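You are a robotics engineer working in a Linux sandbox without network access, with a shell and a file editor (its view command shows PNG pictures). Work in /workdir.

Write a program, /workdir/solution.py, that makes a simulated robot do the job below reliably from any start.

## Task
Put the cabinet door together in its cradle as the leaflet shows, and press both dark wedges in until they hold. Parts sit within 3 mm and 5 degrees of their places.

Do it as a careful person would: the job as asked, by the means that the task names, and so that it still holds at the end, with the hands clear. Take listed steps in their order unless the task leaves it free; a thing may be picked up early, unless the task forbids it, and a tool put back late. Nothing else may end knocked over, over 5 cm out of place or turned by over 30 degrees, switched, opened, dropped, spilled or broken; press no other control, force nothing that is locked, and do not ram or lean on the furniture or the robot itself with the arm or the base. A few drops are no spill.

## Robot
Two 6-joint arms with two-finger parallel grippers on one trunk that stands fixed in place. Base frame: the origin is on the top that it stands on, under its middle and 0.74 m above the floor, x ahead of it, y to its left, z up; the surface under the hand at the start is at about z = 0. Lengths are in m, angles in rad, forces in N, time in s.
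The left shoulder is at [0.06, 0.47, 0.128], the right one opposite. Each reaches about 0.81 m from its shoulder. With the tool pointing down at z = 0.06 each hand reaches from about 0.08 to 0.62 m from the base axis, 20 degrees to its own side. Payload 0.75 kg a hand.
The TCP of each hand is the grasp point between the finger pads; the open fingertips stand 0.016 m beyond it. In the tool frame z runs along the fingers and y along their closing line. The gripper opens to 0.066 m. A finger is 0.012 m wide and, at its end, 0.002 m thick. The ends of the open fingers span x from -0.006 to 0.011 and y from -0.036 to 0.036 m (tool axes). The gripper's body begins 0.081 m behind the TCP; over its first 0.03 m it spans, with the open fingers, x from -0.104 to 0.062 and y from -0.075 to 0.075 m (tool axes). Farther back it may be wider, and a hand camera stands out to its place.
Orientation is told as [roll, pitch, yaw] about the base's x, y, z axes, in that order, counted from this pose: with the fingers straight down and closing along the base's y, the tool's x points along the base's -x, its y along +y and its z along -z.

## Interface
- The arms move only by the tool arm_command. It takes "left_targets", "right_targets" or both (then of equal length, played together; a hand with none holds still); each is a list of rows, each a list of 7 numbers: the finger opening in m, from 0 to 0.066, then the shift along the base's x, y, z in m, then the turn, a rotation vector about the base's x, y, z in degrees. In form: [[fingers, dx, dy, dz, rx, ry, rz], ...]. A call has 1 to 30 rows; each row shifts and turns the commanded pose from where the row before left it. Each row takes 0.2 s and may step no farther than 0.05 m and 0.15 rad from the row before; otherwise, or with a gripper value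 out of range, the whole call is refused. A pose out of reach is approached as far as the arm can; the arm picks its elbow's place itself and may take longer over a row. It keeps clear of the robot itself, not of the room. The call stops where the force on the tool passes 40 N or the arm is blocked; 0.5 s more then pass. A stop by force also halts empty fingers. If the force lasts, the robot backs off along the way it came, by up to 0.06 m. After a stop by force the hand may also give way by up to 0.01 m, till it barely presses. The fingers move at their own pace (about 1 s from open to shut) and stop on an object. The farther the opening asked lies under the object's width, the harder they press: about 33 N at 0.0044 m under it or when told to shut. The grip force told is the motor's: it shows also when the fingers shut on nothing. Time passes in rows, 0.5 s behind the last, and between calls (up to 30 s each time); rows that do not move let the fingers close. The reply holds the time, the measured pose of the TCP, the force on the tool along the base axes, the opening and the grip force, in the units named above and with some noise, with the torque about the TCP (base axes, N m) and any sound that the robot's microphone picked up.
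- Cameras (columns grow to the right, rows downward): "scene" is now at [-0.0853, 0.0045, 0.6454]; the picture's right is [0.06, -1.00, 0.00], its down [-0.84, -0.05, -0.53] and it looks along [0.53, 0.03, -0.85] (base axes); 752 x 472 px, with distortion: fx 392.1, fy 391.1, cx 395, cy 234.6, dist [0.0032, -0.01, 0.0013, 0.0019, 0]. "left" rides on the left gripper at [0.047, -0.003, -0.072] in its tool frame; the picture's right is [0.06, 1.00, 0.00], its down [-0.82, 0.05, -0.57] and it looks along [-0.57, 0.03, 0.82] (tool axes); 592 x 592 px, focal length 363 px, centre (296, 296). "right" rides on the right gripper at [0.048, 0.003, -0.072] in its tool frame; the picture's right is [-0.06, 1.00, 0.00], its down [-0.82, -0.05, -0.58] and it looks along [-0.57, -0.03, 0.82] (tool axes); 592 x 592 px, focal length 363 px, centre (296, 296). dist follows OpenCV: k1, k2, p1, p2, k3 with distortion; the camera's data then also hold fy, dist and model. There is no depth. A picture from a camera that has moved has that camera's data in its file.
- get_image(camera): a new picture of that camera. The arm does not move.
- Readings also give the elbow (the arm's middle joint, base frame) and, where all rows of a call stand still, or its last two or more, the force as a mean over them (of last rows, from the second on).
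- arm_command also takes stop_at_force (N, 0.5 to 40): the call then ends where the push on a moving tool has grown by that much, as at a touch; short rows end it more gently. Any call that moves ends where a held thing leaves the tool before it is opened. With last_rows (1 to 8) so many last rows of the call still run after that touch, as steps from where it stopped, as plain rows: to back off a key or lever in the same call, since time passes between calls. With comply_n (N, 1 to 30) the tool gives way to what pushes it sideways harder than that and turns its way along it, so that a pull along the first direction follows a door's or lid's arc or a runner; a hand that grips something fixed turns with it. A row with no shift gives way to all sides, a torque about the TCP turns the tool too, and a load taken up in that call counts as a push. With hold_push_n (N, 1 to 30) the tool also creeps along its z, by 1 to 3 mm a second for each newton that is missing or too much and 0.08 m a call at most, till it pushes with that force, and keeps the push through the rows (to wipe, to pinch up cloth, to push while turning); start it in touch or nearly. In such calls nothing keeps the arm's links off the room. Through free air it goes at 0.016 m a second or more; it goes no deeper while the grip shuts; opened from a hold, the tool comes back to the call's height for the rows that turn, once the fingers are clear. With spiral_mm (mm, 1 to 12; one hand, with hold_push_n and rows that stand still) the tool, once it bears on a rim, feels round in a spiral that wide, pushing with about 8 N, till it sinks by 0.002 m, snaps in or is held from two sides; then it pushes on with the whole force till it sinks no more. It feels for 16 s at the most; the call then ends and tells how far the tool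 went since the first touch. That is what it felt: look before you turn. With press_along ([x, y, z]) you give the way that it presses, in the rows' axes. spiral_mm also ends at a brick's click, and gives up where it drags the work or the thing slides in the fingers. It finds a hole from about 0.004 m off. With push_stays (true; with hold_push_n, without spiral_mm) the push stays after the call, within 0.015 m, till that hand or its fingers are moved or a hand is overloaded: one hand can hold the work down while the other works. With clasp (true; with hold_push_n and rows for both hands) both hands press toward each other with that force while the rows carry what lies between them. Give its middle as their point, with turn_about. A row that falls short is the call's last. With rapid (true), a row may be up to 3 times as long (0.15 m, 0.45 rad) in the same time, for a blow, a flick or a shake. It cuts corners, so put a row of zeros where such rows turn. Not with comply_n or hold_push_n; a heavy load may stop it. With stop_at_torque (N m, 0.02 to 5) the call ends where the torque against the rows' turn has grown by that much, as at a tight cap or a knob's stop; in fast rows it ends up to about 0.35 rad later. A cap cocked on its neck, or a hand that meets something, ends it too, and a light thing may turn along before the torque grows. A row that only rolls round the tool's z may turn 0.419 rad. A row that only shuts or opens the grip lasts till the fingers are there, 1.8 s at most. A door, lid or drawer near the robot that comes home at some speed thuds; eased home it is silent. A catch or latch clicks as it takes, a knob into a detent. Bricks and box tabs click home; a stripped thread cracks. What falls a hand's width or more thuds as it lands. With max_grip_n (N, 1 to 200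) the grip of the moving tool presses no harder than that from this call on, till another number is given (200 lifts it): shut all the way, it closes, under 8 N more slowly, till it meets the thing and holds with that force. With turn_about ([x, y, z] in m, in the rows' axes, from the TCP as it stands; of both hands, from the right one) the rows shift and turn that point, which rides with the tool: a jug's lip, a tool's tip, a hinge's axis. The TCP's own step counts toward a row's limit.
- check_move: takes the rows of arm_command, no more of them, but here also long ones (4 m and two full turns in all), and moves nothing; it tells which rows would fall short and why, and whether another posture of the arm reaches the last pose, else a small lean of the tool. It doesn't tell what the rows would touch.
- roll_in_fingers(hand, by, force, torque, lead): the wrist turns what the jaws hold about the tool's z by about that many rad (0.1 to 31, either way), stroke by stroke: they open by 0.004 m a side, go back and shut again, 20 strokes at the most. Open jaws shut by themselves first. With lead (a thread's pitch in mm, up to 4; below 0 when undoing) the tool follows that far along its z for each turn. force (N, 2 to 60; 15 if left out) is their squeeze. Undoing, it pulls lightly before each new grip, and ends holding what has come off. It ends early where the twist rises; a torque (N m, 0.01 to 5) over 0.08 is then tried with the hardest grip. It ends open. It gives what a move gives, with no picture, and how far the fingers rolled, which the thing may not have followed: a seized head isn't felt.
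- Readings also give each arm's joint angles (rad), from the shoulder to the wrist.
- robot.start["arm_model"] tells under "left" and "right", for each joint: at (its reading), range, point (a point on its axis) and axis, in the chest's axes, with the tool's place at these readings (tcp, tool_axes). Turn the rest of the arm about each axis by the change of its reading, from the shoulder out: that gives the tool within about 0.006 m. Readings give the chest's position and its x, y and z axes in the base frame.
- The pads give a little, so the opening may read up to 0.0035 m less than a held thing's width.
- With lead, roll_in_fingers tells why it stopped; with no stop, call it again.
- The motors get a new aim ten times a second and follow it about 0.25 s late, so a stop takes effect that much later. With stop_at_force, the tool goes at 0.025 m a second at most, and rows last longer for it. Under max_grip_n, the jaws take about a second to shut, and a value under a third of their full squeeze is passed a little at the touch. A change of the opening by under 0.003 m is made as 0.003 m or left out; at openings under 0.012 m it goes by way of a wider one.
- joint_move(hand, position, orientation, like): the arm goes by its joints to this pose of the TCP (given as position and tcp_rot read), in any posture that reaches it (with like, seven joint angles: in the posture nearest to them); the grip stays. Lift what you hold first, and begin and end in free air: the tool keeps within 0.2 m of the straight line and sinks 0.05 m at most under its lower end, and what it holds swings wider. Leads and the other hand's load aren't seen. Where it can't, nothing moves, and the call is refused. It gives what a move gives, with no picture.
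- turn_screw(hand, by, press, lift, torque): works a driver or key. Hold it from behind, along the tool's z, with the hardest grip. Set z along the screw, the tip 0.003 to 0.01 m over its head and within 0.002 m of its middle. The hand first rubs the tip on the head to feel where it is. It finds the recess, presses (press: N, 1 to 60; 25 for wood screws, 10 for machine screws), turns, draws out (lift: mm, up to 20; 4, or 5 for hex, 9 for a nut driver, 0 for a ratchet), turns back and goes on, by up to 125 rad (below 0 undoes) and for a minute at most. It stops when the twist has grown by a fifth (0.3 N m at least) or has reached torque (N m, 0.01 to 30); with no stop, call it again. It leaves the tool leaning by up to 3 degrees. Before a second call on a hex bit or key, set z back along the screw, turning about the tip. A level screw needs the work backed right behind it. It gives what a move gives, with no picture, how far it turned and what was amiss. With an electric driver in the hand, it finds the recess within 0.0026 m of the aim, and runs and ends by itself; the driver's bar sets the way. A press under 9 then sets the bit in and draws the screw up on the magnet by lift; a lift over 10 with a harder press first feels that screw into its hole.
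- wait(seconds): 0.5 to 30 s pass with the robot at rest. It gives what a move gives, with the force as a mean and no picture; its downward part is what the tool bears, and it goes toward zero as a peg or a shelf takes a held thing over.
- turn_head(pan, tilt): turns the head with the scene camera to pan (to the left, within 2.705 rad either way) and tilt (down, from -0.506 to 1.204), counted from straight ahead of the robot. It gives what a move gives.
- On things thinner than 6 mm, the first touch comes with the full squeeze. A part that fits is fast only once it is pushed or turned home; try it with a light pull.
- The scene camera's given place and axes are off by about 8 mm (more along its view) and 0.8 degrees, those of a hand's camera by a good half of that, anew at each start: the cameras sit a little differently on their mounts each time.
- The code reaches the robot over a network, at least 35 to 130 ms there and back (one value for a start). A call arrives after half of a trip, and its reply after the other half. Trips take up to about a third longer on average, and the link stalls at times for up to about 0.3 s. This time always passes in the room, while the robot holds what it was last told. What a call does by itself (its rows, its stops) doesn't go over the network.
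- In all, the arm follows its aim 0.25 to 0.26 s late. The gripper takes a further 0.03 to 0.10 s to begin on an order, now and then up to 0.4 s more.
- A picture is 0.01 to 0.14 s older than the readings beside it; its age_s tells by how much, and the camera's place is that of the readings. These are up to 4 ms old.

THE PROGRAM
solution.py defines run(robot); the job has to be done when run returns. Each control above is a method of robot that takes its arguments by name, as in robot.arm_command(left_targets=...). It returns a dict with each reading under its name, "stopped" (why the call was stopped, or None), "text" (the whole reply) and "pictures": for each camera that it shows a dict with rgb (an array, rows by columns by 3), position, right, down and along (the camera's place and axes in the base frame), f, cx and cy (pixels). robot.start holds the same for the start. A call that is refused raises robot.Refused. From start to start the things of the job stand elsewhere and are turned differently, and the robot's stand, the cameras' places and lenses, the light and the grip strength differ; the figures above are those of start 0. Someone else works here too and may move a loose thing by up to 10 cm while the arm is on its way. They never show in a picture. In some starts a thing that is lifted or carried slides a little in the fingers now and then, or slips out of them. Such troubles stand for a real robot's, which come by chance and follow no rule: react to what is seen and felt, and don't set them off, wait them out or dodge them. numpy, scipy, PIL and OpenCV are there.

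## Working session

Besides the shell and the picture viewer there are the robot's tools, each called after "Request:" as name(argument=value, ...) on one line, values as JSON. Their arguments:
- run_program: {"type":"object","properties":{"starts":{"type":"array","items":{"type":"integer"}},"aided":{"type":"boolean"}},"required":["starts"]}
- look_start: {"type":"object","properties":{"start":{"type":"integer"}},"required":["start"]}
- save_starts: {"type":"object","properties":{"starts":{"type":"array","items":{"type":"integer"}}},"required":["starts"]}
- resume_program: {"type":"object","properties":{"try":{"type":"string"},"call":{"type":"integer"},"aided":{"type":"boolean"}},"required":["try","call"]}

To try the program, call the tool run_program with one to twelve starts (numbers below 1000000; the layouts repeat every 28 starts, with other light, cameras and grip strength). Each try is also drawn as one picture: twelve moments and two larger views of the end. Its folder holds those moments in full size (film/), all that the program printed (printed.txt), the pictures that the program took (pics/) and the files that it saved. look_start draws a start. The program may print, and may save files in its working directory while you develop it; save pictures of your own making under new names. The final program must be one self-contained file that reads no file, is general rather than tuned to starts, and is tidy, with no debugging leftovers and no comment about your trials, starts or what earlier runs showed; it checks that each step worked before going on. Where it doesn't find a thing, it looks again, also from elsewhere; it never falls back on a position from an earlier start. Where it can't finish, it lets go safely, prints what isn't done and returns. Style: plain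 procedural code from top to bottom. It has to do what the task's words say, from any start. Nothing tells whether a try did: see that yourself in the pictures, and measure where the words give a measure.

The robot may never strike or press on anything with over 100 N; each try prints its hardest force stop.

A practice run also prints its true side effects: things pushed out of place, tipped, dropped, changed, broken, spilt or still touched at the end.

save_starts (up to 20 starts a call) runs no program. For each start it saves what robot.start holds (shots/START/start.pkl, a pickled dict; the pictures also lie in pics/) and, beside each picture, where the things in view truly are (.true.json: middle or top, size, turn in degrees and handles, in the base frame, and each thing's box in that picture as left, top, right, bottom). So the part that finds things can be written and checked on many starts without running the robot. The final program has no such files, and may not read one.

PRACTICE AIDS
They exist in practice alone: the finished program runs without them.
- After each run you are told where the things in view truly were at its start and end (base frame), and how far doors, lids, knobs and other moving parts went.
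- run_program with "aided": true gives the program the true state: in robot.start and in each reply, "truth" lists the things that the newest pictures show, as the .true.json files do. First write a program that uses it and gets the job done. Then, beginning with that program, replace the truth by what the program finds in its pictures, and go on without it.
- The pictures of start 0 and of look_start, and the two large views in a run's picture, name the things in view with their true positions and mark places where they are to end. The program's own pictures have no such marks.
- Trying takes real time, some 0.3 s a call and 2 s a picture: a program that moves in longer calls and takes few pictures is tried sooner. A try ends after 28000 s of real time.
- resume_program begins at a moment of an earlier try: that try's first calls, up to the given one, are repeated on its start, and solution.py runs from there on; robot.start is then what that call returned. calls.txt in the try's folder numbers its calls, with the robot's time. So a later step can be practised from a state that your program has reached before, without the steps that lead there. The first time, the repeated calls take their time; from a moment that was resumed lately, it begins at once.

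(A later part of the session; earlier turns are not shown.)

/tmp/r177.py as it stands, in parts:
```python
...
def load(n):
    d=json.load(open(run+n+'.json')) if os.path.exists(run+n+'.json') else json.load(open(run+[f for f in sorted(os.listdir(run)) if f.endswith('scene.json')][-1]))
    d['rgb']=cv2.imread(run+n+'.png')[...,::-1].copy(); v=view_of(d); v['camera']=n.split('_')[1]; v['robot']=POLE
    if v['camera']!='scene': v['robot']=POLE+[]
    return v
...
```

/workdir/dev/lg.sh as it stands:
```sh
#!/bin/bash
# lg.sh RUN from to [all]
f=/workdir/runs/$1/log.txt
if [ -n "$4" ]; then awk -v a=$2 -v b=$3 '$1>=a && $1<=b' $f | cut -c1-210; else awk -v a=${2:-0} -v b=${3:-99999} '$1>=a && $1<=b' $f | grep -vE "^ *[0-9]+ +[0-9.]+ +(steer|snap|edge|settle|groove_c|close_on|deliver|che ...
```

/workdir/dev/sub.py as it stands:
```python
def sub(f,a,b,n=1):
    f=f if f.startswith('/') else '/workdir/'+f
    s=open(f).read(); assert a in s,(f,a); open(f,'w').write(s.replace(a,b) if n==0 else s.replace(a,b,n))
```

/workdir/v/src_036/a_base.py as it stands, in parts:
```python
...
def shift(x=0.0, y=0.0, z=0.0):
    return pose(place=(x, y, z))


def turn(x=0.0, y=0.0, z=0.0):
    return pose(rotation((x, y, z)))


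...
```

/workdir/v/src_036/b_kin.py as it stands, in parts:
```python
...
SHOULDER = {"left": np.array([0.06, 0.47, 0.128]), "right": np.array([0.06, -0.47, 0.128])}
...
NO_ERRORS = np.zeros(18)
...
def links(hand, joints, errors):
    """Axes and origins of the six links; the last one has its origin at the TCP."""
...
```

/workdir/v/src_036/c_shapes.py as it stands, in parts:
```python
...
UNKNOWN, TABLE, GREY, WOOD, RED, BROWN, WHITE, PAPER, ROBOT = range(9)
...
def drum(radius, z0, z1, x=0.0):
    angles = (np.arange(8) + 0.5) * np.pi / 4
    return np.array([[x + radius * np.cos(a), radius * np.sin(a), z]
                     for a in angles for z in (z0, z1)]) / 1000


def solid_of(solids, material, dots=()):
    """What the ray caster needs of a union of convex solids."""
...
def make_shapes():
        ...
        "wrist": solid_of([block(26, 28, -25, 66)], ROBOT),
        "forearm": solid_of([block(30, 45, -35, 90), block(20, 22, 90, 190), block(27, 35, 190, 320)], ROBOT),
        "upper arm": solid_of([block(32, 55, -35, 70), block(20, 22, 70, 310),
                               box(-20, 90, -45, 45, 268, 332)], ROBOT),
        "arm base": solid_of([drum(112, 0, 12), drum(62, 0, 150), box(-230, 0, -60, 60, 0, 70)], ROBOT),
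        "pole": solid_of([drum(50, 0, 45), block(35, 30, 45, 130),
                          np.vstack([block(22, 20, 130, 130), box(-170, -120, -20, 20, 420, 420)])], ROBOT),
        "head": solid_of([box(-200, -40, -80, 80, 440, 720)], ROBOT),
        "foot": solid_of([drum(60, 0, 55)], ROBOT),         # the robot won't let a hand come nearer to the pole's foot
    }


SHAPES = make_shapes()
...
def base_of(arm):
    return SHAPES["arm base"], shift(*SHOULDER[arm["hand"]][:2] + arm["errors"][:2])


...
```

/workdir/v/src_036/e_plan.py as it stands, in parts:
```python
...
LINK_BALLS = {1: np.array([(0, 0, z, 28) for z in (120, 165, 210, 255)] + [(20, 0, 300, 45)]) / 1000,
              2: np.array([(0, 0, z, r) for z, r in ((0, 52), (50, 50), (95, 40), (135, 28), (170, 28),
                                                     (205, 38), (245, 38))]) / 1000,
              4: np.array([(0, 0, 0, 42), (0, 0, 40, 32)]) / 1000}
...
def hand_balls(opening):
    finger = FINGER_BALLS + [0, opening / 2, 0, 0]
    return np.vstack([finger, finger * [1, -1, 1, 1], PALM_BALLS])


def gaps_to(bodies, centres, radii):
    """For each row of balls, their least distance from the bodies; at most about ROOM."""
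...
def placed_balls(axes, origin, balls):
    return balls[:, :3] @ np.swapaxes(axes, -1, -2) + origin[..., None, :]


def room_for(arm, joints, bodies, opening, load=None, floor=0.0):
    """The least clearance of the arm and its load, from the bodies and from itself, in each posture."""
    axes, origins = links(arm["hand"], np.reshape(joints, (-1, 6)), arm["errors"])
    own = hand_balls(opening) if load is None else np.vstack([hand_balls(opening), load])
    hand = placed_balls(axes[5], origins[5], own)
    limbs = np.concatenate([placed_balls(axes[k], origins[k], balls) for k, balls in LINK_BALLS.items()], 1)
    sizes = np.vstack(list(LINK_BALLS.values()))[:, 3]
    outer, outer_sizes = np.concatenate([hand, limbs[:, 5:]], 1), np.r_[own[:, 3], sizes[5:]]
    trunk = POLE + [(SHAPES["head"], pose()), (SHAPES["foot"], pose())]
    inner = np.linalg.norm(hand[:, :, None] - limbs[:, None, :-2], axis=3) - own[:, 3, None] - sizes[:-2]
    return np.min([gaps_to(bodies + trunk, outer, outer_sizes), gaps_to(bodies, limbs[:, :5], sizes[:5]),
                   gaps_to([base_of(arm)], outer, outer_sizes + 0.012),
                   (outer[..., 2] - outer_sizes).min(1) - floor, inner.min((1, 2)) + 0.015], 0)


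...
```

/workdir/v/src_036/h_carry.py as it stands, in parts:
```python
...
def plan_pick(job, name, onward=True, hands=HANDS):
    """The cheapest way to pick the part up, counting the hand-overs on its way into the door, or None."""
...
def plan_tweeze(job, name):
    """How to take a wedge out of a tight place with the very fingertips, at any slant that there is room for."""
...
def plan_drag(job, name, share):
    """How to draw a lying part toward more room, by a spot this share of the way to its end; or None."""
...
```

View /workdir/v/a.png

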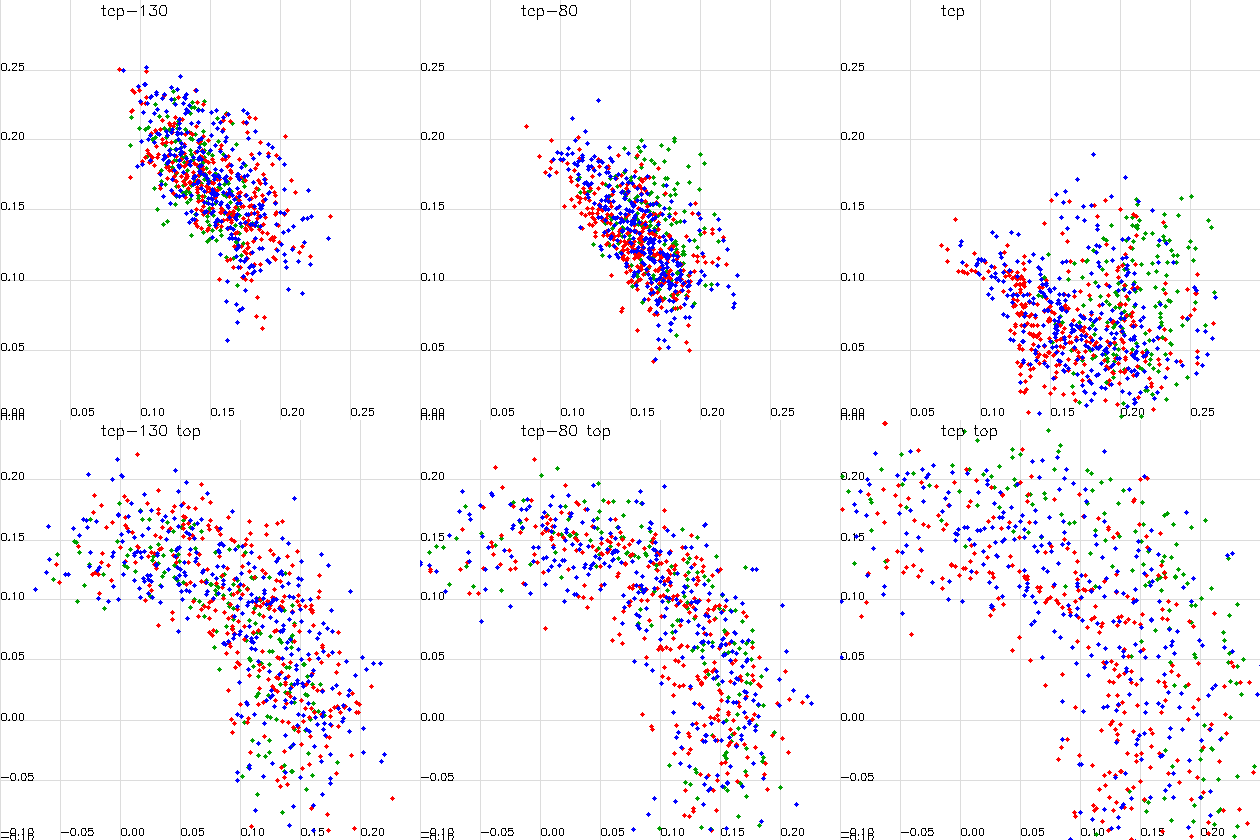

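```bash
cd /workdir; export OMP_NUM_THREADS=1 OPENBLAS_NUM_THREADS=1; cat > dev/body6.py <<'EOF'
exec(open('/workdir/dev/lib.py').read())
from scipy.optimize import least_squares
B=pickle.load(open('v/B.pkl','rb'))
J=np.array([b[1] for b in B]);hit=np.array([b[2] for b in B]);W=np.array([b[0] for b in B])
axes,origins=links('right',J,NO_ERRORS);S=SHOULDER['right']
own=np.array([hand_balls(w) for w in W])
P=np.concatenate([np.einsum('nij,nkj->nki',axes[5],own[...,:3])+origins[5][:,None],placed_balls(axes[4],origins[4],LINK_BALLS[4]),placed_balls(axes[2],origins[2],LINK_BALLS[2])],1)
r=np.r_[own[0,:,3],LINK_BALLS[4][:,3],LINK_BALLS[2][:,3]]
rad=np.linalg.norm(P[...,:2]-S[:2],axis=2);z=P[...,2]
def dr(R,H): 
    a,b=rad-R,z-H;return np.hypot(np.maximum(a,0),np.maximum(b,0))+np.minimum(np.maximum(a,b),0)
grp=np.r_[[0]*32,[1]*14,2,2,3,4,4,4,5,5,[6]*7]
def gaps(x): return np.minimum(dr(x[0],x[1]),dr(x[2],x[3]))-r-np.r_[0,x[4:10]][grp]
def res(x):
    g=gaps(x).min(1);return np.where(hit,g,np.minimum(g,0))*1000
for x0 in ([.11,.08,.05,.17,0,0,0,-.02,0,0],[.11,.09,.06,.14,0,0,0,-.05,0,0]):
    f=least_squares(res,x0,loss='soft_l1',f_scale=2);x=f.x;e=res(x)
    print((x*1000).round(),f.cost,'boundary q',np.quantile(e[hit],[0,.05,.25,.5,.75,.95,1]).round(),'free min',np.sort(e[~hit])[:6].round())
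    k=gaps(x).argmin(1)
    for g in range(7):
        m=hit&(grp[k]==g)
        if m.any(): print(' group',g,m.sum(),np.quantile(e[m],[0,.1,.5,.9,1]).round(),'low drum',(dr(x[0],x[1])<dr(x[2],x[3]))[np.arange(len(k)),k][m].mean().round(2))
EOF
python dev/body6.py 2>&1 | tail -20
```

```text
[115.  88.  45. 181.  -3.  -7.  26. -16. -12.   0.] 3766.0439044935856 boundary q [-26.  -9.  -3.   0.   3.   9.  27.] free min [-14. -10.  -9.  -9.  -7.  -6.]
 group 0 296 [-13.  -6.   0.   5.  12.] low drum 0.97
 group 1 136 [-13.  -7.   1.   6.  21.] low drum 0.85
 group 2 34 [-11.  -7.   0.   6.  13.] low drum 0.94
 group 3 42 [-18.  -7.   1.   7.  20.] low drum 0.71
 group 4 108 [-26. -10.  -0.  10.  27.] low drum 0.65
[115.  88.  58. 143.  -2.  -6.   0. -16.   0.   0.] 3907.3920873761454 boundary q [-20.  -8.  -3.   0.   3.   9.  54.] free min [-14. -11. -11. -10.  -9.  -6.]
 group 0 309 [-13.  -6.   0.   5.  16.] low drum 0.94
 group 1 159 [-14.  -7.   1.   7.  54.] low drum 0.82
 group 2 41 [-10.  -4.   1.   6.  22.] low drum 0.98
 group 4 107 [-20.  -9.   0.  10.  23.] low drum 0.64
```

```bash
cd /workdir; export OMP_NUM_THREADS=1 OPENBLAS_NUM_THREADS=1; sed -n '/^def drum/,/^$/p' src/c_shapes.py; cat > dev/body7.py <<'EOF'
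exec(open('/workdir/dev/lib.py').read())
rows=[r for r in pickle.load(open('v/body.pkl','rb')) if r[4][2]>2.2]
S=SHOULDER['right'];out=[]
for d,n,hand,k,j,aim,w,hit,nr in rows:
    axes,origins=links(hand,j,NO_ERRORS);own=hand_balls(w);P=placed_balls(axes[5],origins[5],own)
    a,b=np.linalg.norm(P[:,:2]-SHOULDER[hand][:2],axis=1)-.115,P[:,2]-.088
    g=np.hypot(np.maximum(a,0),np.maximum(b,0))+np.minimum(np.maximum(a,b),0)-own[:,3]
    out.append((g.min()*1000,hit is not None,d,n,g.argmin()))
g=np.array([o[0] for o in out]);h=np.array([o[1] for o in out])
print('blocked',np.sort(g[h]).round())
print('free',np.histogram(g[~h],[-99,-10,-5,0,5,10,15,20,30])[0])
import collections
print(collections.Counter(o[2] for o in out if not o[1] and o[0]<8))
EOF
python dev/body7.py
```

```text
def drum(radius, z0, z1, x=0.0):
    angles = (np.arange(8) + 0.5) * np.pi / 4
    return np.array([[x + radius * np.cos(a), radius * np.sin(a), z]
                     for a in angles for z in (z0, z1)]) / 1000

blocked [-13. -12. -12. -11. -11. -10. -10.  -6.  -6.  -6.  -6.  -6.  -6.  -5.  -5.  -5.  -5.  -5.  -5.  -5.  -4.  -4.  -4.  -4.  -4.  -4.  -4.  -4.  -4.  -4.  -4.  -4.  -3.  -3.  -3.  -3.  -3.  -3.  -3.
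  -2.  -2.  -2.  -2.  -2.  -2.  -1.  -1.  -1.  -1.  -1.  -1.  -1.  -0.  -0.  -0.  -0.  -0.   0.   0.   0.   0.   0.   0.   0.   1.   1.   1.   1.   1.   1.   1.   1.   1.   1.   1.   1.   2.   2.
   2.   2.   2.   2.   2.   2.   2.   2.   2.   2.   2.   2.   2.   2.   3.   3.   3.   3.   5.]
free [  2  16  44  51  66  35  75 190]
Counter({'036_start203': 63, '014_start22': 20, '036_start202': 17, '036_start207': 9, '025_start141': 7, '025_start136': 6, '035_start191': 6, '036_start205': 6, '027_start162': 4, '014_start34': 4, '019_start12': 3, '036_start210': 2, '023_start118': 1, '023_start119': 1, '027_start157': 1, '027_start159': 1, '036_start213': 1})
```

```bash
cd /workdir; export OMP_NUM_THREADS=1 OPENBLAS_NUM_THREADS=1; cat > dev/body8.py <<'EOF'
exec(open('/workdir/dev/lib.py').read())
B=pickle.load(open('v/B.pkl','rb'))
J=np.array([b[1] for b in B]);hit=np.array([b[2] for b in B]);W=np.array([b[0] for b in B])
axes,origins=links('right',J,NO_ERRORS);S=SHOULDER['right']
own=np.array([hand_balls(w) for w in W])
P=np.concatenate([np.einsum('nij,nkj->nki',axes[5],own[...,:3])+origins[5][:,None],placed_balls(axes[4],origins[4],LINK_BALLS[4]),placed_balls(axes[2],origins[2],LINK_BALLS[2])],1)
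r=np.r_[own[0,:,3],LINK_BALLS[4][:,3],LINK_BALLS[2][:,3]]
for R,H in ((112,78),(112,82),(115,80),(118,82)):
  for rot in (0,np.pi/8):
    sh=solid_of([drum(R,0,H),drum(62,0,150)],ROBOT)
    g=gaps_to([(sh,shift(*S[:2])@turn(z=rot))],P,r+.012)*1000
    print(R,H,round(rot,2),'boundary',np.quantile(g[hit],[0,.05,.25,.5,.75,.9,.95,1]).round(),'free<0: %.2f'%(g[~hit]<0).mean())
EOF
python dev/body8.py
```

```text
112 78 0 boundary [-51. -28. -15.  -8.  -3.  -0.   2.  24.] free<0: 0.41
112 78 0.39 boundary [-50. -29. -15.  -8.  -3.   0.   3.  24.] free<0: 0.43
112 82 0 boundary [-51. -29. -15.  -9.  -4.  -2.   0.  24.] free<0: 0.45
112 82 0.39 boundary [-50. -29. -15.  -9.  -5.  -1.   2.  24.] free<0: 0.46
115 80 0 boundary [-51. -29. -16. -10.  -6.  -3.  -1.  24.] free<0: 0.47
115 80 0.39 boundary [-50. -29. -16. -10.  -6.  -2.  -0.  24.] free<0: 0.51
118 82 0 boundary [-51. -30. -18. -12.  -8.  -5.  -3.  24.] free<0: 0.51
118 82 0.39 boundary [-50. -30. -18. -13.  -8.  -4.  -3.  24.] free<0: 0.57
```

```bash
cd /workdir; export OMP_NUM_THREADS=1 OPENBLAS_NUM_THREADS=1; cat > /tmp/e3.py <<'EOF'
import sys; sys.path.insert(0,'dev')
from sub import sub
sub('src/c_shapes.py','''        "foot": solid_of([drum(60, 0, 55)], ROBOT),         # the robot won't let a hand come nearer to the pole's foot
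''','''        "foot": solid_of([drum(60, 0, 55)], ROBOT),         # the robot won't let a hand come nearer to the pole's foot
        "plinth": solid_of([drum(112, 0, 78)], ROBOT),      # nor to its own arm's base
''')
sub('src/e_plan.py','''                   gaps_to([base_of(arm)], outer, outer_sizes + 0.012),''','''                   gaps_to([base_of(arm), (SHAPES["plinth"], base_of(arm)[1])], outer, outer_sizes + 0.012),''')
EOF
python /tmp/e3.py; ls runs/036_start203/ck_* | xargs -n1 basename | tr '\n' ' '; ls dev; cat > dev/t203.py <<'EOF'
exec(open('/workdir/dev/lib.py').read())
for a in sys.argv[1:]:
    run,n=a.split(',')
    job=pickle.load(open(f'runs/{run}/ck_{int(n):04d}.pkl','rb'))
    for name in('wedge 1','wedge 2'):
        t=job['things'][name]
        if t['state']!='loose' or t['pose'][2,3]>.02: continue
        job['floor']=0
        for arm in job['arms'].values(): arm['failed']=[]
        t0=time.time();p=plan_pick(job,name);q=plan_tweeze(job,name)
        print(a,name,t['pose'][:3,3],t['pose'][:3,2],'pick',p and round(p['cost'],1),'tweeze',q and (round(q['cost'],1),q['width']))
        for sh in(0,-.65,.65):
            d=plan_drag(job,name,sh);print('  drag',sh,d and (round(d['cost'],1),d['way'],d['tool'][:3,2],d['joints'][1].round(2)))
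        print('  t',round(time.time()-t0))
EOF
python dev/t203.py 036_start203,888 036_start203,936 036_start203,980 036_start203,1275 2>&1 | tail -30
```

```text
ck_0063.pkl ck_0085.pkl ck_0159.pkl ck_0186.pkl ck_0258.pkl ck_0284.pkl ck_0363.pkl ck_0392.pkl ck_0445.pkl ck_0473.pkl ck_0561.pkl ck_0591.pkl ck_0630.pkl ck_0657.pkl ck_0662.pkl ck_0700.pkl ck_0702.pkl ck_0749.pkl ck_0783.pkl ck_0821.pkl ck_0855.pkl ck_0884.pkl ck_0919.pkl ck_0952.pkl ck_0964.pkl ck_1009.pkl ck_1047.pkl ck_1067.pkl ck_1109.pkl ck_1149.pkl ck_1162.pkl ck_1213.pkl ck_1258.pkl ck_1296.pkl ck_1319.pkl ck_1360.pkl ck_1382.pkl ck_1416.pkl ck_1459.pkl ck_1488.pkl ck_1503.pkl ck_1531.pkl ck_1554.pkl ck_1580.pkl ck_1606.pkl ck_1632.pkl ck_1655.pkl ck_1681.pkl ck_1709.pkl ck_1735.pkl ck_1763.pkl arms.pkl
ba.py
ba1.pkl
ba2.py
body.py
body2.py
body3.py
body4.py
body5.py
body6.py
body7.py
body8.py
brown.py
build.sh
cal1.pkl
cal1.py
cal2.py
cal3.py
cal4.py
e1.py
e2.py
e3.py
e4.py
e5.py
e_probe.py
fake.py
fdrop.py
fk.sh
fric.py
ftw.py
gap.py
gap2.py
geo0.py
jm.py
kin0.py
lc.sh
lg.sh
lib.py
lowers.py
mont.py
ov.py
panels.py
pushes.py
rect.py
refind.py
rf.py
sc1.py
sc2.py
selfhit.py
slid.py
spot.py
stat.py
sub.py
t1.py
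tj.py
vis0.py
wbench.py
wcases.py
wcol.py
wev.py
wfull.py
xlib.py
z_debug.py
zoom.py
Traceback (most recent call last):
  File "/workdir/dev/t203.py", line 4, in <module>
    job=pickle.load(open(f'runs/{run}/ck_{int(n):04d}.pkl','rb'))
                    ~~~~^^^^^^^^^^^^^^^^^^^^^^^^^^^^^^^^^^^^^^^^
FileNotFoundError: [Errno 2] No such file or directory: 'runs/036_start203/ck_0888.pkl'
```

```bash
cd /workdir; export OMP_NUM_THREADS=1 OPENBLAS_NUM_THREADS=1; (python dev/t203.py 036_start203,884 036_start203,1047 > v/f1.txt 2>&1 & python dev/t203.py 036_start203,1296 036_start203,1503 > v/f2.txt 2>&1; wait); cat v/f1.txt v/f2.txt; cat dev/gap2.py dev/ftw.py | head -60
```

```text
036_start203,884 wedge 2 [ 0.194 -0.326  0.003] [-0.564 -0.825 -0.035] pick None tweeze None
  drag 0 (np.float64(8.3), array([-0.  , -0.04,  0.  ]), array([ 0.076, -0.285, -0.955]), array([ 1.09, -0.09,  2.48, -0.26,  1.01, -0.63]))
  drag -0.65 (np.float64(8.4), array([-0.  , -0.04,  0.  ]), array([ 0.288, -0.384, -0.878]), array([ 1.29, -0.01,  2.46, -0.48,  1.07, -1.59]))
  drag 0.65 (np.float64(8.5), array([-0.  , -0.04,  0.  ]), array([-0.076, -0.285, -0.955]), array([ 0.95, -0.12,  2.5 , -0.14,  1.07,  2.82]))
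  t 12
036_start203,1047 wedge 2 [ 0.203 -0.358  0.003] [-0.527 -0.85   0.009] pick None tweeze None
  drag 0 None
  drag -0.65 None
  drag 0.65 (np.float64(8.6), array([0.  , 0.09, 0.  ]), array([ 0.101, -0.376, -0.921]), array([ 1.05, -0.17,  2.59, -0.35,  1.05, -2.18]))
  t 8
036_start203,1296 wedge 2 [ 0.199 -0.375  0.003] [-0.448 -0.892  0.059] pick None tweeze None
  drag 0 (np.float64(9.2), array([0.  , 0.04, 0.  ]), array([ 0.101, -0.376, -0.921]), array([ 1.02, -0.17,  2.6 , -0.36,  1.05, -2.2 ]))
  drag -0.65 (np.float64(8.8), array([0.  , 0.09, 0.  ]), array([ 0.288, -0.384, -0.878]), array([ 1.21, -0.13,  2.61, -0.52,  1.02, -1.63]))
  drag 0.65 (np.float64(8.7), array([0.  , 0.09, 0.  ]), array([ 0.076, -0.285, -0.955]), array([ 0.89, -0.31,  2.67, -0.31,  0.99,  2.35]))
  t 14
036_start203,1503 wedge 2 [ 0.196 -0.369  0.003] [-0.444 -0.896  0.001] pick None tweeze None
  drag 0 None
  drag -0.65 None
  drag 0.65 None
  t 5
exec(open('/workdir/dev/ov.py').read().split("if __name__")[0])
job=pickle.load(open('/workdir/runs/026_start151/ck_1124.pkl','rb'));name='wedge 1'
for s in (0,-.65,.65):
    t=time.time();p=plan_drag(job,name,s);print(s,p and (p['cost'],p['way'],p['tool'][:3,2],p['arm']['hand']),time.time()-t)
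# offline: share of fallen-wedge poses with a plan. python dev/ftw.py n seed
import sys;N,SEED=int(sys.argv[1]),int(sys.argv[2])
exec(open('/workdir/dev/fake.py').read().split("if __name__")[0])
rng=np.random.default_rng(SEED);cnt={'pick':0,'tweeze':0,'none':0}
for it in range(N):
    st=int(rng.choice([1,6,14,7,20,22,5,12]));t0=time.time()
    R=Fake(st);job=begin(R);job['jig'],job['things']=layout(st);th=job['things']
    for t in th.values(): t.update(tries=0,misses=0,moves=0,pushes=0,puts=0,fast=False,tumbled=False)
    for a in job['arms'].values(): R.q[a['hand']]=PARKED.copy();read_arm(a,R.reply());a['aim']=PARKED.copy()
    name=['wedge 1','wedge 2'][it%2]
    for n in sum(STEPS,[]):
        if n==name: break
        if n not in th: th[n]=dict(th['rail 1'])
        s=seats_for(job,th[n]['kind'])[0];th[n].update(pose=s,seat=s,state='placed',fast=True)
    t=th[name];shape=SHAPES['wedge'];home=t['pose'][:3,3].copy()
    while True:
        rest=[turn(y=np.pi/2),turn(y=-np.pi/2),turn(x=np.pi/2+.0624),turn(x=-np.pi/2-.0624)][rng.integers(4)]
        T=turn(z=rng.uniform(-np.pi,np.pi))@rest
        T[:3,3]=home+[.03,.03,0]+rng.normal(size=3)*.06;T[2,3]=-(T[2,:3]@np.vstack(shape['solids']).T).min()
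        P=apply(T,shape['points']);g=gaps_to(bodies_of(job,name)+POLE+[base_of(a) for a in job['arms'].values()],P[None],np.zeros(len(P)))[0]
        if 0<g<.012 and P[:,1].min()>-.57: break
    t.update(pose=T)
    p=plan_pick(job,name);t1=time.time();q=None if p else plan_tweeze(job,name)
    cnt['pick' if p else 'tweeze' if q else 'none']+=1
    L=inverse(job['jig'])@T
    if not p:
        s=''
        if q:
            G=T@q['grasp'];s='%s %.1f w%.0f o%.0f z%s tip%s sl%.0f'%(q['arm']['hand'][0],q['cost'],q['width']*1000,q['opening']*1000,G[:3,2].round(1),(apply(q['grasp'],FINGERTIP)*1000).round(),np.degrees(length(difference(q['grasp'],q['hold'])[3:])))
        print(st,name[-1],(L[:2,3]*1000).round(),'dir %.0f gap %.0f'%(np.degrees(np.arctan2(L[1,2],L[0,2]))%180,g*1000),s or 'NONE','%.1fs'%(time.time()-t1),flush=True)
print(cnt)
```

```bash
cd /workdir; for r in "901 916" "938 953" "1135 1150" "1300 1316" "1364 1379"; do dev/lg.sh 036_start203 $r a | grep -v "snap\|edge\|settle" | sed -E 's/ +/ /g' | cut -c1-150; echo; done
```

```text
 901 986.8 -> None
 905 1003.8 feel_down 
 906 1005.2 steer r [3.8 -12.6 -37.2|0.3 -0.3 0.0] miss [0.2 -0.5 -0.2|-0.1 0.2 -0.4] F [0. 0. 1.]
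 911 1010.1 -> 1.0
 912 1010.9 steer r [-0.8 0.0 -5.0|-0.1 0.2 -0.4] miss [0.4 0.5 1.8|0.0 -0.3 -0.0] F [ 0. 0. 15.]
 913 1011.7 steer r [-0.4 -0.5 -5.0|-0.0 0.3 0.0] miss [0.3 0.8 4.7|0.0 -0.3 -0.1] F [-5. -1. 31.]
 913 1011.7 -> [ 194.5 -325.3 6.67]
 914 1013.3 steer r [0.0 -40.0 -3.0|0.0 0.0 0.0] miss [1.5 3.1 2.3|1.0 -0.8 0.1] F [-1. 4. 5.]
 915 1014.9 steer r [0.0 0.0 45.0|0.0 0.0 0.0] miss [0.2 -1.4 0.0|0.4 -0.2 -0.5] F [ 0. 0. -2.]

 938 1042.1 -> None
 942 1057.9 feel_down 
 943 1059.5 steer r [13.3 -2.8 -38.0|0.6 -0.3 -0.4] miss [-1.1 0.5 -1.8|-0.0 0.1 0.3] F [-0. 0. 1.]
 948 1064.6 -> 1.0
 949 1065.3 steer r [-0.7 -0.3 -5.0|-1.0 0.5 -0.1] miss [0.4 0.5 0.4|0.1 -0.3 -0.0] F [0. 0. 5.]
 950 1066.1 steer r [-0.4 -0.5 -5.0|-0.1 0.3 0.0] miss [0.6 0.7 4.4|0.1 -0.4 -0.2] F [-8. -4. 22.]
 950 1066.1 -> [ 203.58 -359.31 6.76]
 951 1067.3 STOPPED arm_command stopped in row 3 (right hand): the force on the tool passed its limit at 50 N (the readings are from after the stop); 
 952 1068.9 steer r [0.0 0.0 45.0|0.0 0.0 0.0] miss [-0.6 0.5 1.8|0.6 0.0 0.1] F [ 0. 1. -3.]
 952 1068.9 TROUBLE a move was stopped: stopped in row 3 (right hand): the force on the tool passed its limit at 50 N (the readings are from after the

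1135 1329.5 -> None
1140 1348.9 feel_down 
1141 1350.5 steer r [6.1 -11.8 -38.6|0.0 -0.1 0.0] miss [-0.2 -0.0 -0.4|0.0 -0.1 -0.2] F [-1. 0. 1.]
1146 1355.5 -> 0.8
1147 1356.3 steer r [0.5 0.4 -5.0|-0.2 0.0 0.1] miss [-0.4 0.5 1.5|0.1 0.1 0.5] F [-6. 0. 19.]
1148 1357.5 STOPPED arm_command stopped in row 1 (right hand): the force on the tool passed its limit at 42 N (the readings are from after the stop); 
1149 1359.0 steer r [0.0 0.0 45.0|0.0 0.0 0.0] miss [0.9 2.0 1.0|0.6 -0.3 -0.0] F [-2. -0. -3.]
1149 1359.0 TROUBLE a move was stopped: stopped in row 1 (right hand): the force on the tool passed its limit at 42 N (the readings are from after the

1300 1580.9 -> None
1305 1599.2 feel_down 
1306 1600.8 steer r [6.3 -14.9 -40.5|-0.9 0.3 0.0] miss [-0.1 0.5 0.4|-0.2 0.1 -0.1] F [-0. 1. 1.]
1311 1605.9 -> 1.3
1312 1606.7 steer r [-0.4 -1.0 -5.1|-0.6 0.4 -0.2] miss [0.3 -1.0 -0.3|-0.5 -0.1 -0.3] F [0. 0. 1.]
1313 1607.5 steer r [-0.3 1.0 -4.9|0.5 0.1 0.3] miss [0.3 -1.2 3.9|-0.6 -0.2 -0.4] F [-6. -1. 21.]
1313 1607.5 -> [ 198.98 -375.88 6.98]
1314 1610.0 steer r [0.0 90.0 -3.0|0.0 0.0 0.0] miss [-1.6 -2.2 -0.8|-0.7 0.4 -0.2] F [ 0. -2. -0.]
1315 1611.6 steer r [0.0 0.0 45.0|0.0 0.0 0.0] miss [-0.2 1.3 2.0|0.0 0.0 -0.2] F [-0. 0. -1.]

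1364 1678.4 -> None
1368 1695.8 feel_down 
1369 1697.4 steer r [4.2 -17.1 -36.5|0.1 -0.0 0.0] miss [0.2 0.5 -0.1|-0.0 0.2 -0.0] F [-0. 0. 1.]
1373 1701.4 -> 0.3
1374 1702.2 steer r [0.3 0.1 -5.0|-0.2 0.2 -0.1] miss [-0.9 -1.3 -0.1|-0.3 0.1 0.2] F [0. 0. 1.]
1375 1703.1 steer r [0.9 1.3 -5.0|0.3 -0.1 -0.2] miss [-0.7 -1.5 2.5|-0.4 -0.1 -0.1] F [-5. 2. 23.]
1376 1703.8 steer r [0.7 1.5 -5.0|0.4 0.1 0.1] miss [-0.3 -1.6 4.8|-0.4 -0.2 -0.2] F [-10. 0. 35.]
1376 1703.8 -> [ 199.27 -375.55 5.17]
1377 1705.5 steer r [0.0 40.0 -3.0|0.0 0.0 0.0] miss [2.7 -9.4 3.1|-1.9 -0.3 -0.3] F [-1. -8. 23.]
1378 1707.0 steer r [0.0 0.0 45.0|0.0 0.0 0.0] miss [-1.0 2.2 1.6|0.5 -0.0 0.2] F [ 0. 1. -1.]
```

```bash
cd /workdir; grep -n "TROUBLE\|TEST DROP\|STOPPED" runs/036_start210/log.txt | cut -c1-140; N=$(grep STOPPED runs/036_start210/log.txt | head -1 | awk '{print $1}'); dev/lg.sh 036_start210 $((N-60)) $((N+8)) a | grep -v "edge\|settle" | sed -E 's/ +/ /g' | cut -c1-170
```

```text
666: 696  702.4    TEST DROP
667: 697  703.9  TROUBLE test drop
703: 735  747.8    TEST DROP
704: 736  749.3  TROUBLE test drop
770: 819  849.0  TROUBLE the fingers did not get hold of the wedge
794: 844  886.6    STOPPED arm_command stopped in row 5 (right hand): the force on the tool passed its limit at 47 N (the readings are from 
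795: 844  886.6  TROUBLE the wedge slipped out of the hand
796: 845  888.0  STOPPED arm_command stopped in row 4 (left hand): the force on the tool passed its limit at 52 N (the readings are from aft
797: 845  888.0  TROUBLE a move was stopped: stopped in row 4 (left hand): the force on the tool passed its limit at 52 N (the readings are 
945:1038 1130.5    STOPPED joint_move stopped (right hand): the held thing left the tool; the commanded pose is now the measured one
946:1038 1130.5  TROUBLE the wedge slipped out of the hand
 784 808.5 steer r [0.1 5.6 -7.4|0.1 -0.0 0.4] miss [-0.8 0.4 -1.2|0.3 0.4 0.1] F [ 0. -1. 0.]
 785 809.2 steer r [-0.5 4.3 -7.6|-0.3 -0.4 -0.1] miss [-0.1 -0.8 0.8|0.3 0.1 0.2] F [-2. -4. 14.]
 788 812.1 -> 1.0
 790 814.3 -> width 0.0062
 791 815.8 steer r [0.0 0.0 42.0|0.0 0.0 0.0] miss [-1.4 0.5 0.9|0.0 0.1 0.6] F [-0. -1. -2.]
 793 816.9 snap scene s0.93 n220 [-0.0 0.0 0.0|0.0 -0.0 -0.0] 
 794 816.9 snap right s0.88 n75 [0.1 0.1 0.3|-0.1 0.0 0.0] 
 794 816.9 deliver 
 794 816.9 hand_over to left clx ap[ 0. 0.9 -0.4] pin[ 0 -6 8]
 800 824.7 snap right s0.91 n32 [-0.0 0.0 0.0|0.0 0.0 0.0] 
 801 824.7 snap scene s0.94 n220 [-0.0 -0.0 -0.0|-0.0 -0.0 -0.0] 
 803 828.9 REFUSED joint_move it found no way there; nothing moved
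 803 828.9 REFUSED joint_move it found no way there; nothing moved
 808 833.5 snap left s0.00 n0 [0.0 0.0 0.0|0.0 0.0 0.0] UNFIT
 808 833.5 close_on 
 809 834.6 steer l [2.3 -12.3 0.1|0.8 0.6 -0.1] miss [1.0 -0.5 -1.4|-0.2 -0.1 0.0] F [-0. 4. 0.]
 810 835.5 -> 0.2
 811 836.3 steer l [2.1 -7.3 6.2|0.6 0.3 0.1] miss [0.2 0.7 -0.9|-0.1 0.1 0.1] F [-1. 3. 0.]
 812 837.2 steer l [1.9 -8.2 7.2|0.1 -0.1 -0.1] miss [-0.2 -0.7 0.9|0.1 0.0 0.1] F [-1. 3. 0.]
 813 838.0 steer l [2.4 -6.8 5.4|-0.1 -0.0 -0.1] miss [0.2 0.7 -0.4|0.3 -0.3 0.0] F [-1. 3. -0.]
 815 839.9 -> 0.3
 819 849.0 steer l [-9.5 33.6 -28.4|0.0 0.0 0.0] miss [1.1 -0.8 -1.2|0.1 -0.1 -0.0] F [ 0. -4. -2.]
 819 849.0 deliver 
 819 849.0 hand_over to left clx ap[ 0. 0.7 -0.7] pin[ 0 -6 8]
 825 858.2 snap right s0.90 n98 [0.1 0.0 0.1|-0.0 -0.0 0.1] 
 826 858.2 snap scene s0.93 n205 [-0.0 -0.0 -0.0|0.0 0.0 -0.0] 
 828 862.0 REFUSED joint_move it found no way there; nothing moved
 832 865.5 snap left s0.00 n0 [0.0 0.0 0.0|0.0 0.0 0.0] UNFIT
 832 865.5 close_on 
 833 866.5 steer l [2.9 -15.3 -4.7|2.4 0.2 0.0] miss [0.8 2.1 -1.3|0.0 0.2 0.3] F [-0. 2. 0.]
 834 867.5 -> 2.3
 835 868.3 steer l [2.8 -8.5 3.1|-0.9 0.1 0.1] miss [-0.9 0.8 1.1|-0.2 -0.1 0.0] F [ 0. 3. -0.]
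 836 869.2 steer l [3.6 -10.3 0.1|0.2 0.1 -0.0] miss [0.9 -1.5 0.2|-0.4 0.0 0.1] F [-1. 2. -1.]
 837 870.0 steer l [1.8 -8.1 1.0|0.4 -0.0 -0.1] miss [0.5 0.2 -1.2|0.2 -0.2 -0.0] F [-1. 3. -0.]
 840 872.9 -> 1.7
 842 879.5 -> width 0.0108
 843 885.0 TEXT heard: thud
 844 886.6 STOPPED arm_command stopped in row 5 (right hand): the force on the tool passed its limit at 47 N (the readings are from after the stop) (hand on the other arm
 845 888.0 STOPPED arm_command stopped in row 4 (left hand): the force on the tool passed its limit at 52 N (the readings are from after the stop) (hand on the other arm)
 845 888.0 TROUBLE a move was stopped: stopped in row 4 (left hand): the force on the tool passed its limit at 52 N (the readings are from after the stop) (hand on the ot
```

```bash
cd /workdir; dev/lg.sh 036_start210 770 846 a | grep -vE " edge | settle|steer" | sed -E 's/ +/ /g' | cut -c1-190; export OMP_NUM_THREADS=1; python - <<'EOF'
import pickle,numpy as np
c=pickle.load(open('/workdir/runs/036_start210/log.pkl','rb'))['calls']
for n,k,a,rep,aims in c:
    if 812<=n<=819 or 837<=n<=846: print(n,k,list(a),len(a.get('left_targets',a.get('right_targets',[]))),round(rep['clock'],1),'L',np.round(rep['left_position'],4),rep['left_width'],rep['left_contact_force'],'R',np.round(rep['right_position'],4),rep['right_width'],rep['right_contact_force'])
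EOF
python dev/ov.py 036_start210 all 807 808 831 832
```

```text
 770 790.7 snap right s0.72 n80 [-0.1 0.0 0.3|-0.0 0.0 0.0] 
 774 794.9 snap right s0.94 n154 [0.1 -0.1 -0.5|-0.0 0.1 -0.1] 
 774 794.9 refit wedge 2 1 770:s0.69 w0.45 n104 moved [-1.0 0.1 1.7|1.8 -1.4 1.2] seat [69.4 254.6 -211.1|80.9 49.2 -70.3]
 774 794.9 pick wedge 2 right cly ap[0.9 0. 0.4] pin[-6 0 14] cost 2.6
 779 804.4 snap scene s0.93 n220 [-0.0 0.0 -0.0|-0.0 -0.0 0.0] 
 780 804.4 snap right s0.82 n57 [0.1 -0.8 0.6|0.0 0.0 -0.0] 
 780 804.4 refit wedge 2 1 779:s0.71 w0.48 n18 780:s0.75 w0.37 n33 moved [-0.3 -0.5 -0.3|0.0 -0.0 0.2] seat [69.7 255.1 -211.4|80.8 49.3 -70.2]
 780 804.4 close_on 
 782 806.8 -> 1.7
 788 812.1 -> 1.0
 790 814.3 -> width 0.0062
 793 816.9 snap scene s0.93 n220 [-0.0 0.0 0.0|0.0 -0.0 -0.0] 
 794 816.9 snap right s0.88 n75 [0.1 0.1 0.3|-0.1 0.0 0.0] 
 794 816.9 refit wedge 2 0 793:s0.00 w0.00 n0 moved [0.0 0.0 0.0|0.0 0.0 0.0] seat [69.8 254.4 -169.1|84.1 -20.5 0.6]
 794 816.9 deliver 
 794 816.9 hand_over to left clx ap[ 0. 0.9 -0.4] pin[ 0 -6 8]
 800 824.7 snap right s0.91 n32 [-0.0 0.0 0.0|0.0 0.0 0.0] 
 801 824.7 snap scene s0.94 n220 [-0.0 -0.0 -0.0|-0.0 -0.0 -0.0] 
 801 824.7 refit wedge 2 0 801:s0.00 w0.00 n0 moved [0.0 0.0 0.0|0.0 0.0 0.0] seat [110.3 -97.8 123.9|46.4 71.7 22.1]
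 803 828.9 REFUSED joint_move it found no way there; nothing moved
 803 828.9 REFUSED joint_move it found no way there; nothing moved
 808 833.5 snap left s0.00 n0 [0.0 0.0 0.0|0.0 0.0 0.0] UNFIT
 808 833.5 refit wedge 2 1 808:s0.94 w0.75 n46 moved [0.1 1.1 0.2|0.2 0.4 0.1] seat [110.5 -99.3 126.0|45.9 71.5 21.9]
 808 833.5 close_on 
 810 835.5 -> 0.2
 815 839.9 -> 0.3
 819 849.0 TROUBLE the fingers did not get hold of the wedge
 819 849.0 deliver 
 819 849.0 hand_over to left clx ap[ 0. 0.7 -0.7] pin[ 0 -6 8]
 825 858.2 snap right s0.90 n98 [0.1 0.0 0.1|-0.0 -0.0 0.1] 
 826 858.2 snap scene s0.93 n205 [-0.0 -0.0 -0.0|0.0 0.0 -0.0] 
 826 858.2 refit wedge 2 0 826:s0.00 w0.00 n0 moved [0.0 0.0 0.0|0.0 0.0 0.0] seat [117.5 -112.3 98.5|50.7 22.4 8.7]
 828 862.0 REFUSED joint_move it found no way there; nothing moved
 832 865.5 snap left s0.00 n0 [0.0 0.0 0.0|0.0 0.0 0.0] UNFIT
 832 865.5 refit wedge 2 1 832:s0.93 w0.66 n54 moved [-0.7 0.6 0.9|1.5 0.8 0.1] seat [118.8 -112.7 98.9|49.2 21.8 8.9]
 832 865.5 close_on 
 834 867.5 -> 2.3
 840 872.9 -> 1.7
 842 879.5 -> width 0.0108
 843 885.0 TEXT heard: thud
 844 886.6 STOPPED arm_command stopped in row 5 (right hand): the force on the tool passed its limit at 47 N (the readings are from after the stop) (hand on the other arm); the commanded pos
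 844 886.6 TROUBLE the wedge slipped out of the hand
 845 888.0 STOPPED arm_command stopped in row 4 (left hand): the force on the tool passed its limit at 52 N (the readings are from after the stop) (hand on the other arm); the commanded pose
 845 888.0 TROUBLE a move was stopped: stopped in row 4 (left hand): the force on the tool passed its limit at 52 N (the readings are from after the stop) (hand on the other arm); the comman
812 arm_command ['left_targets'] 2 837.2 L [ 0.1956 -0.1156  0.3269] 0.0235 [-1.2, 3.4, 0.0] R [ 0.1939 -0.1449  0.3513] 0.0062 [0.1, 0.5, -1.0]
813 arm_command ['left_targets'] 1 838.0 L [ 0.1981 -0.1217  0.3319] 0.0235 [-1.0, 3.2, -0.1] R [ 0.1939 -0.1449  0.3514] 0.0062 [-0.5, 0.6, -1.2]
814 arm_command ['left_targets'] 2 838.9 L [ 0.1988 -0.1233  0.3307] 0.0235 [-1.2, 3.6, 0.0] R [ 0.1939 -0.1449  0.3515] 0.0062 [0.7, 0.2, 0.5]
815 arm_command ['left_targets'] 2 839.9 L [ 0.198  -0.1223  0.3325] 0.0235 [-0.6, 3.3, 0.1] R [ 0.1937 -0.1448  0.3518] 0.0062 [-0.2, 0.2, -0.4]
816 arm_command ['left_targets'] 1 845.4 L [ 0.198  -0.1224  0.333 ] 0.013 [-1.5, 3.8, 0.1] R [ 0.1938 -0.1449  0.3523] 0.006 [-0.2, -1.7, 0.0]
817 wait ['seconds'] 0 846.5 L [ 0.198  -0.1224  0.3331] 0.013 [-1.5, 3.9, -0.8] R [ 0.1938 -0.1449  0.3525] 0.006 [1.2, -1.7, 0.4]
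818 arm_command ['left_targets'] 1 847.4 L [ 0.1983 -0.1229  0.3325] 0.023 [-0.2, 1.2, 0.2] R [ 0.1938 -0.145   0.3525] 0.0062 [-0.2, -1.5, -0.9]
819 arm_command ['left_targets'] 5 849.0 L [ 0.1903 -0.0898  0.3031] 0.023 [0.5, -3.7, -1.5] R [ 0.1938 -0.1449  0.3526] 0.0062 [0.1, 0.0, -0.3]
837 arm_command ['left_targets'] 1 870.0 L [ 0.1938 -0.1057  0.3137] 0.023 [-0.7, 3.4, -0.3] R [ 0.1916 -0.1281  0.3278] 0.0062 [1.7, 1.0, 1.0]
838 arm_command ['left_targets'] 2 871.0 L [ 0.1933 -0.1067  0.3158] 0.023 [-0.6, 2.1, -1.2] R [ 0.1916 -0.1281  0.3278] 0.0062 [1.7, -0.1, 0.7]
839 arm_command ['left_targets'] 2 872.0 L [ 0.1943 -0.1067  0.3151] 0.023 [-0.2, 2.8, 0.1] R [ 0.1915 -0.1282  0.3278] 0.0062 [1.2, 1.0, -0.6]
840 arm_command ['left_targets'] 2 872.9 L [ 0.1948 -0.1067  0.3151] 0.023 [-0.8, 2.5, -0.2] R [ 0.1915 -0.1282  0.3278] 0.0062 [0.5, 0.9, -0.3]
841 arm_command ['left_targets'] 1 878.5 L [ 0.1937 -0.1075  0.315 ] 0.0108 [-2.5, 2.8, -0.2] R [ 0.1919 -0.1284  0.3283] 0.006 [1.2, -0.9, 0.7]
842 wait ['seconds'] 0 879.5 L [ 0.1937 -0.1076  0.3151] 0.0108 [-0.5, 2.6, -1.3] R [ 0.1919 -0.1285  0.3284] 0.006 [1.2, -0.7, 1.2]
843 arm_command ['right_targets'] 1 885.0 L [ 0.1939 -0.1078  0.3153] 0.0127 [-1.8, 1.9, 0.5] R [ 0.1921 -0.1287  0.3286] 0.0082 [0.7, -1.0, 1.0]
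844 arm_command ['right_targets'] 5 886.6 L [ 0.1815 -0.1149  0.3238] 0.0024 [-0.5, 0.4, 1.2] R [ 0.1804 -0.1364  0.3377] 0.0 [-0.5, -1.9, -0.4]
845 arm_command ['left_targets'] 4 888.0 L [ 0.1631 -0.0986  0.3222] 0.0029 [0.2, 3.5, -0.9] R [ 0.1602 -0.1226  0.3364] 0.005 [0.7, 0.4, -0.2]
846 arm_command ['left_targets'] 3 889.3 L [ 0.1515 -0.0722  0.3344] 0.0 [-0.6, -2.9, -0.1] R [ 0.1608 -0.1213  0.3353] 0.0053 [0.3, 1.8, -0.1]Traceback (most recent call last):
  File "/workdir/dev/ov.py", line 15, in <module>
    v=load_view(run,n,L);job={'things':v['things']}
  File "/workdir/dev/ov.py", line 6, in load_view
    v=dict([v for v in L['views'] if v['n']==n][0])
           ~~~~~~~~~~~~~~~~~~~~~~~~~~~~~~~~~~~~^^^
IndexError: list index out of range
```

View /workdir/v/a.png

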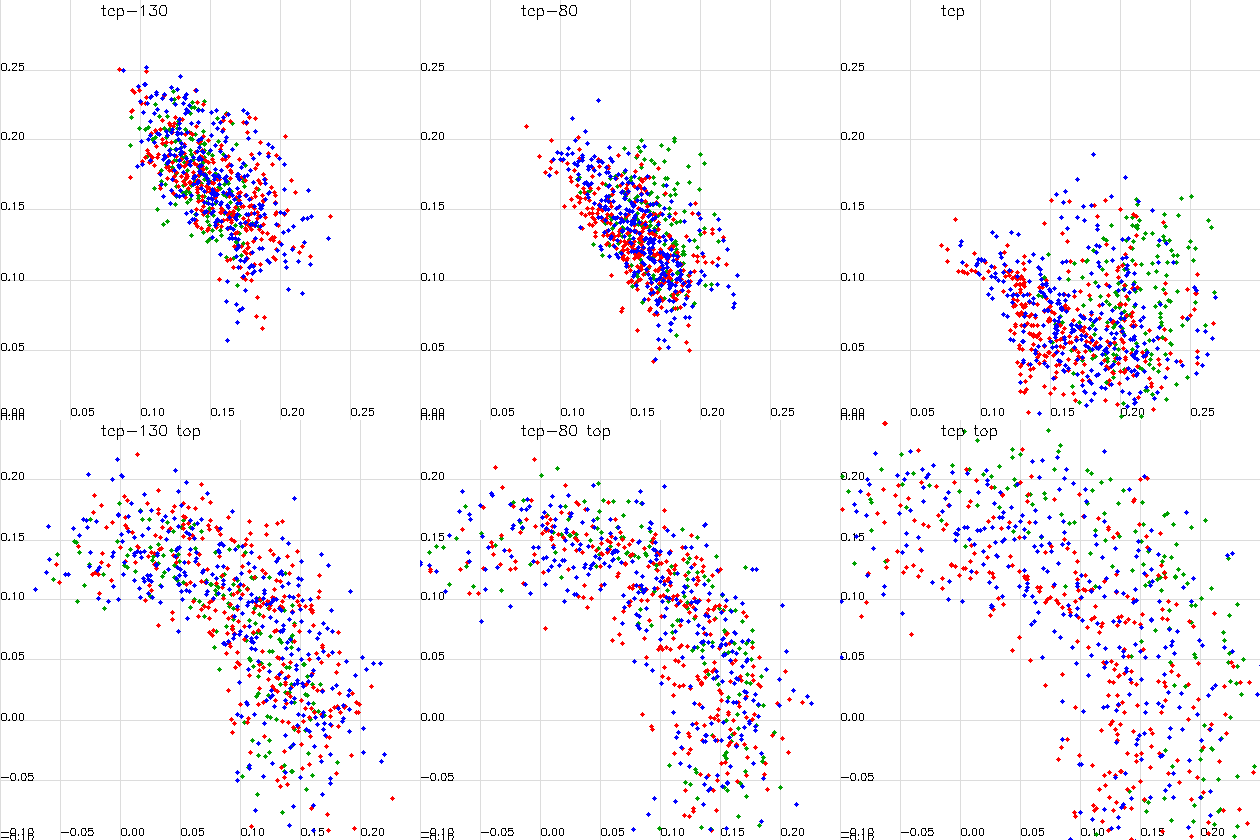

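```bash
cd /workdir; export OMP_NUM_THREADS=1; python dev/ov.py 036_start210 "wedge 2" 808 832 794 826
```

```text
(no output)
```

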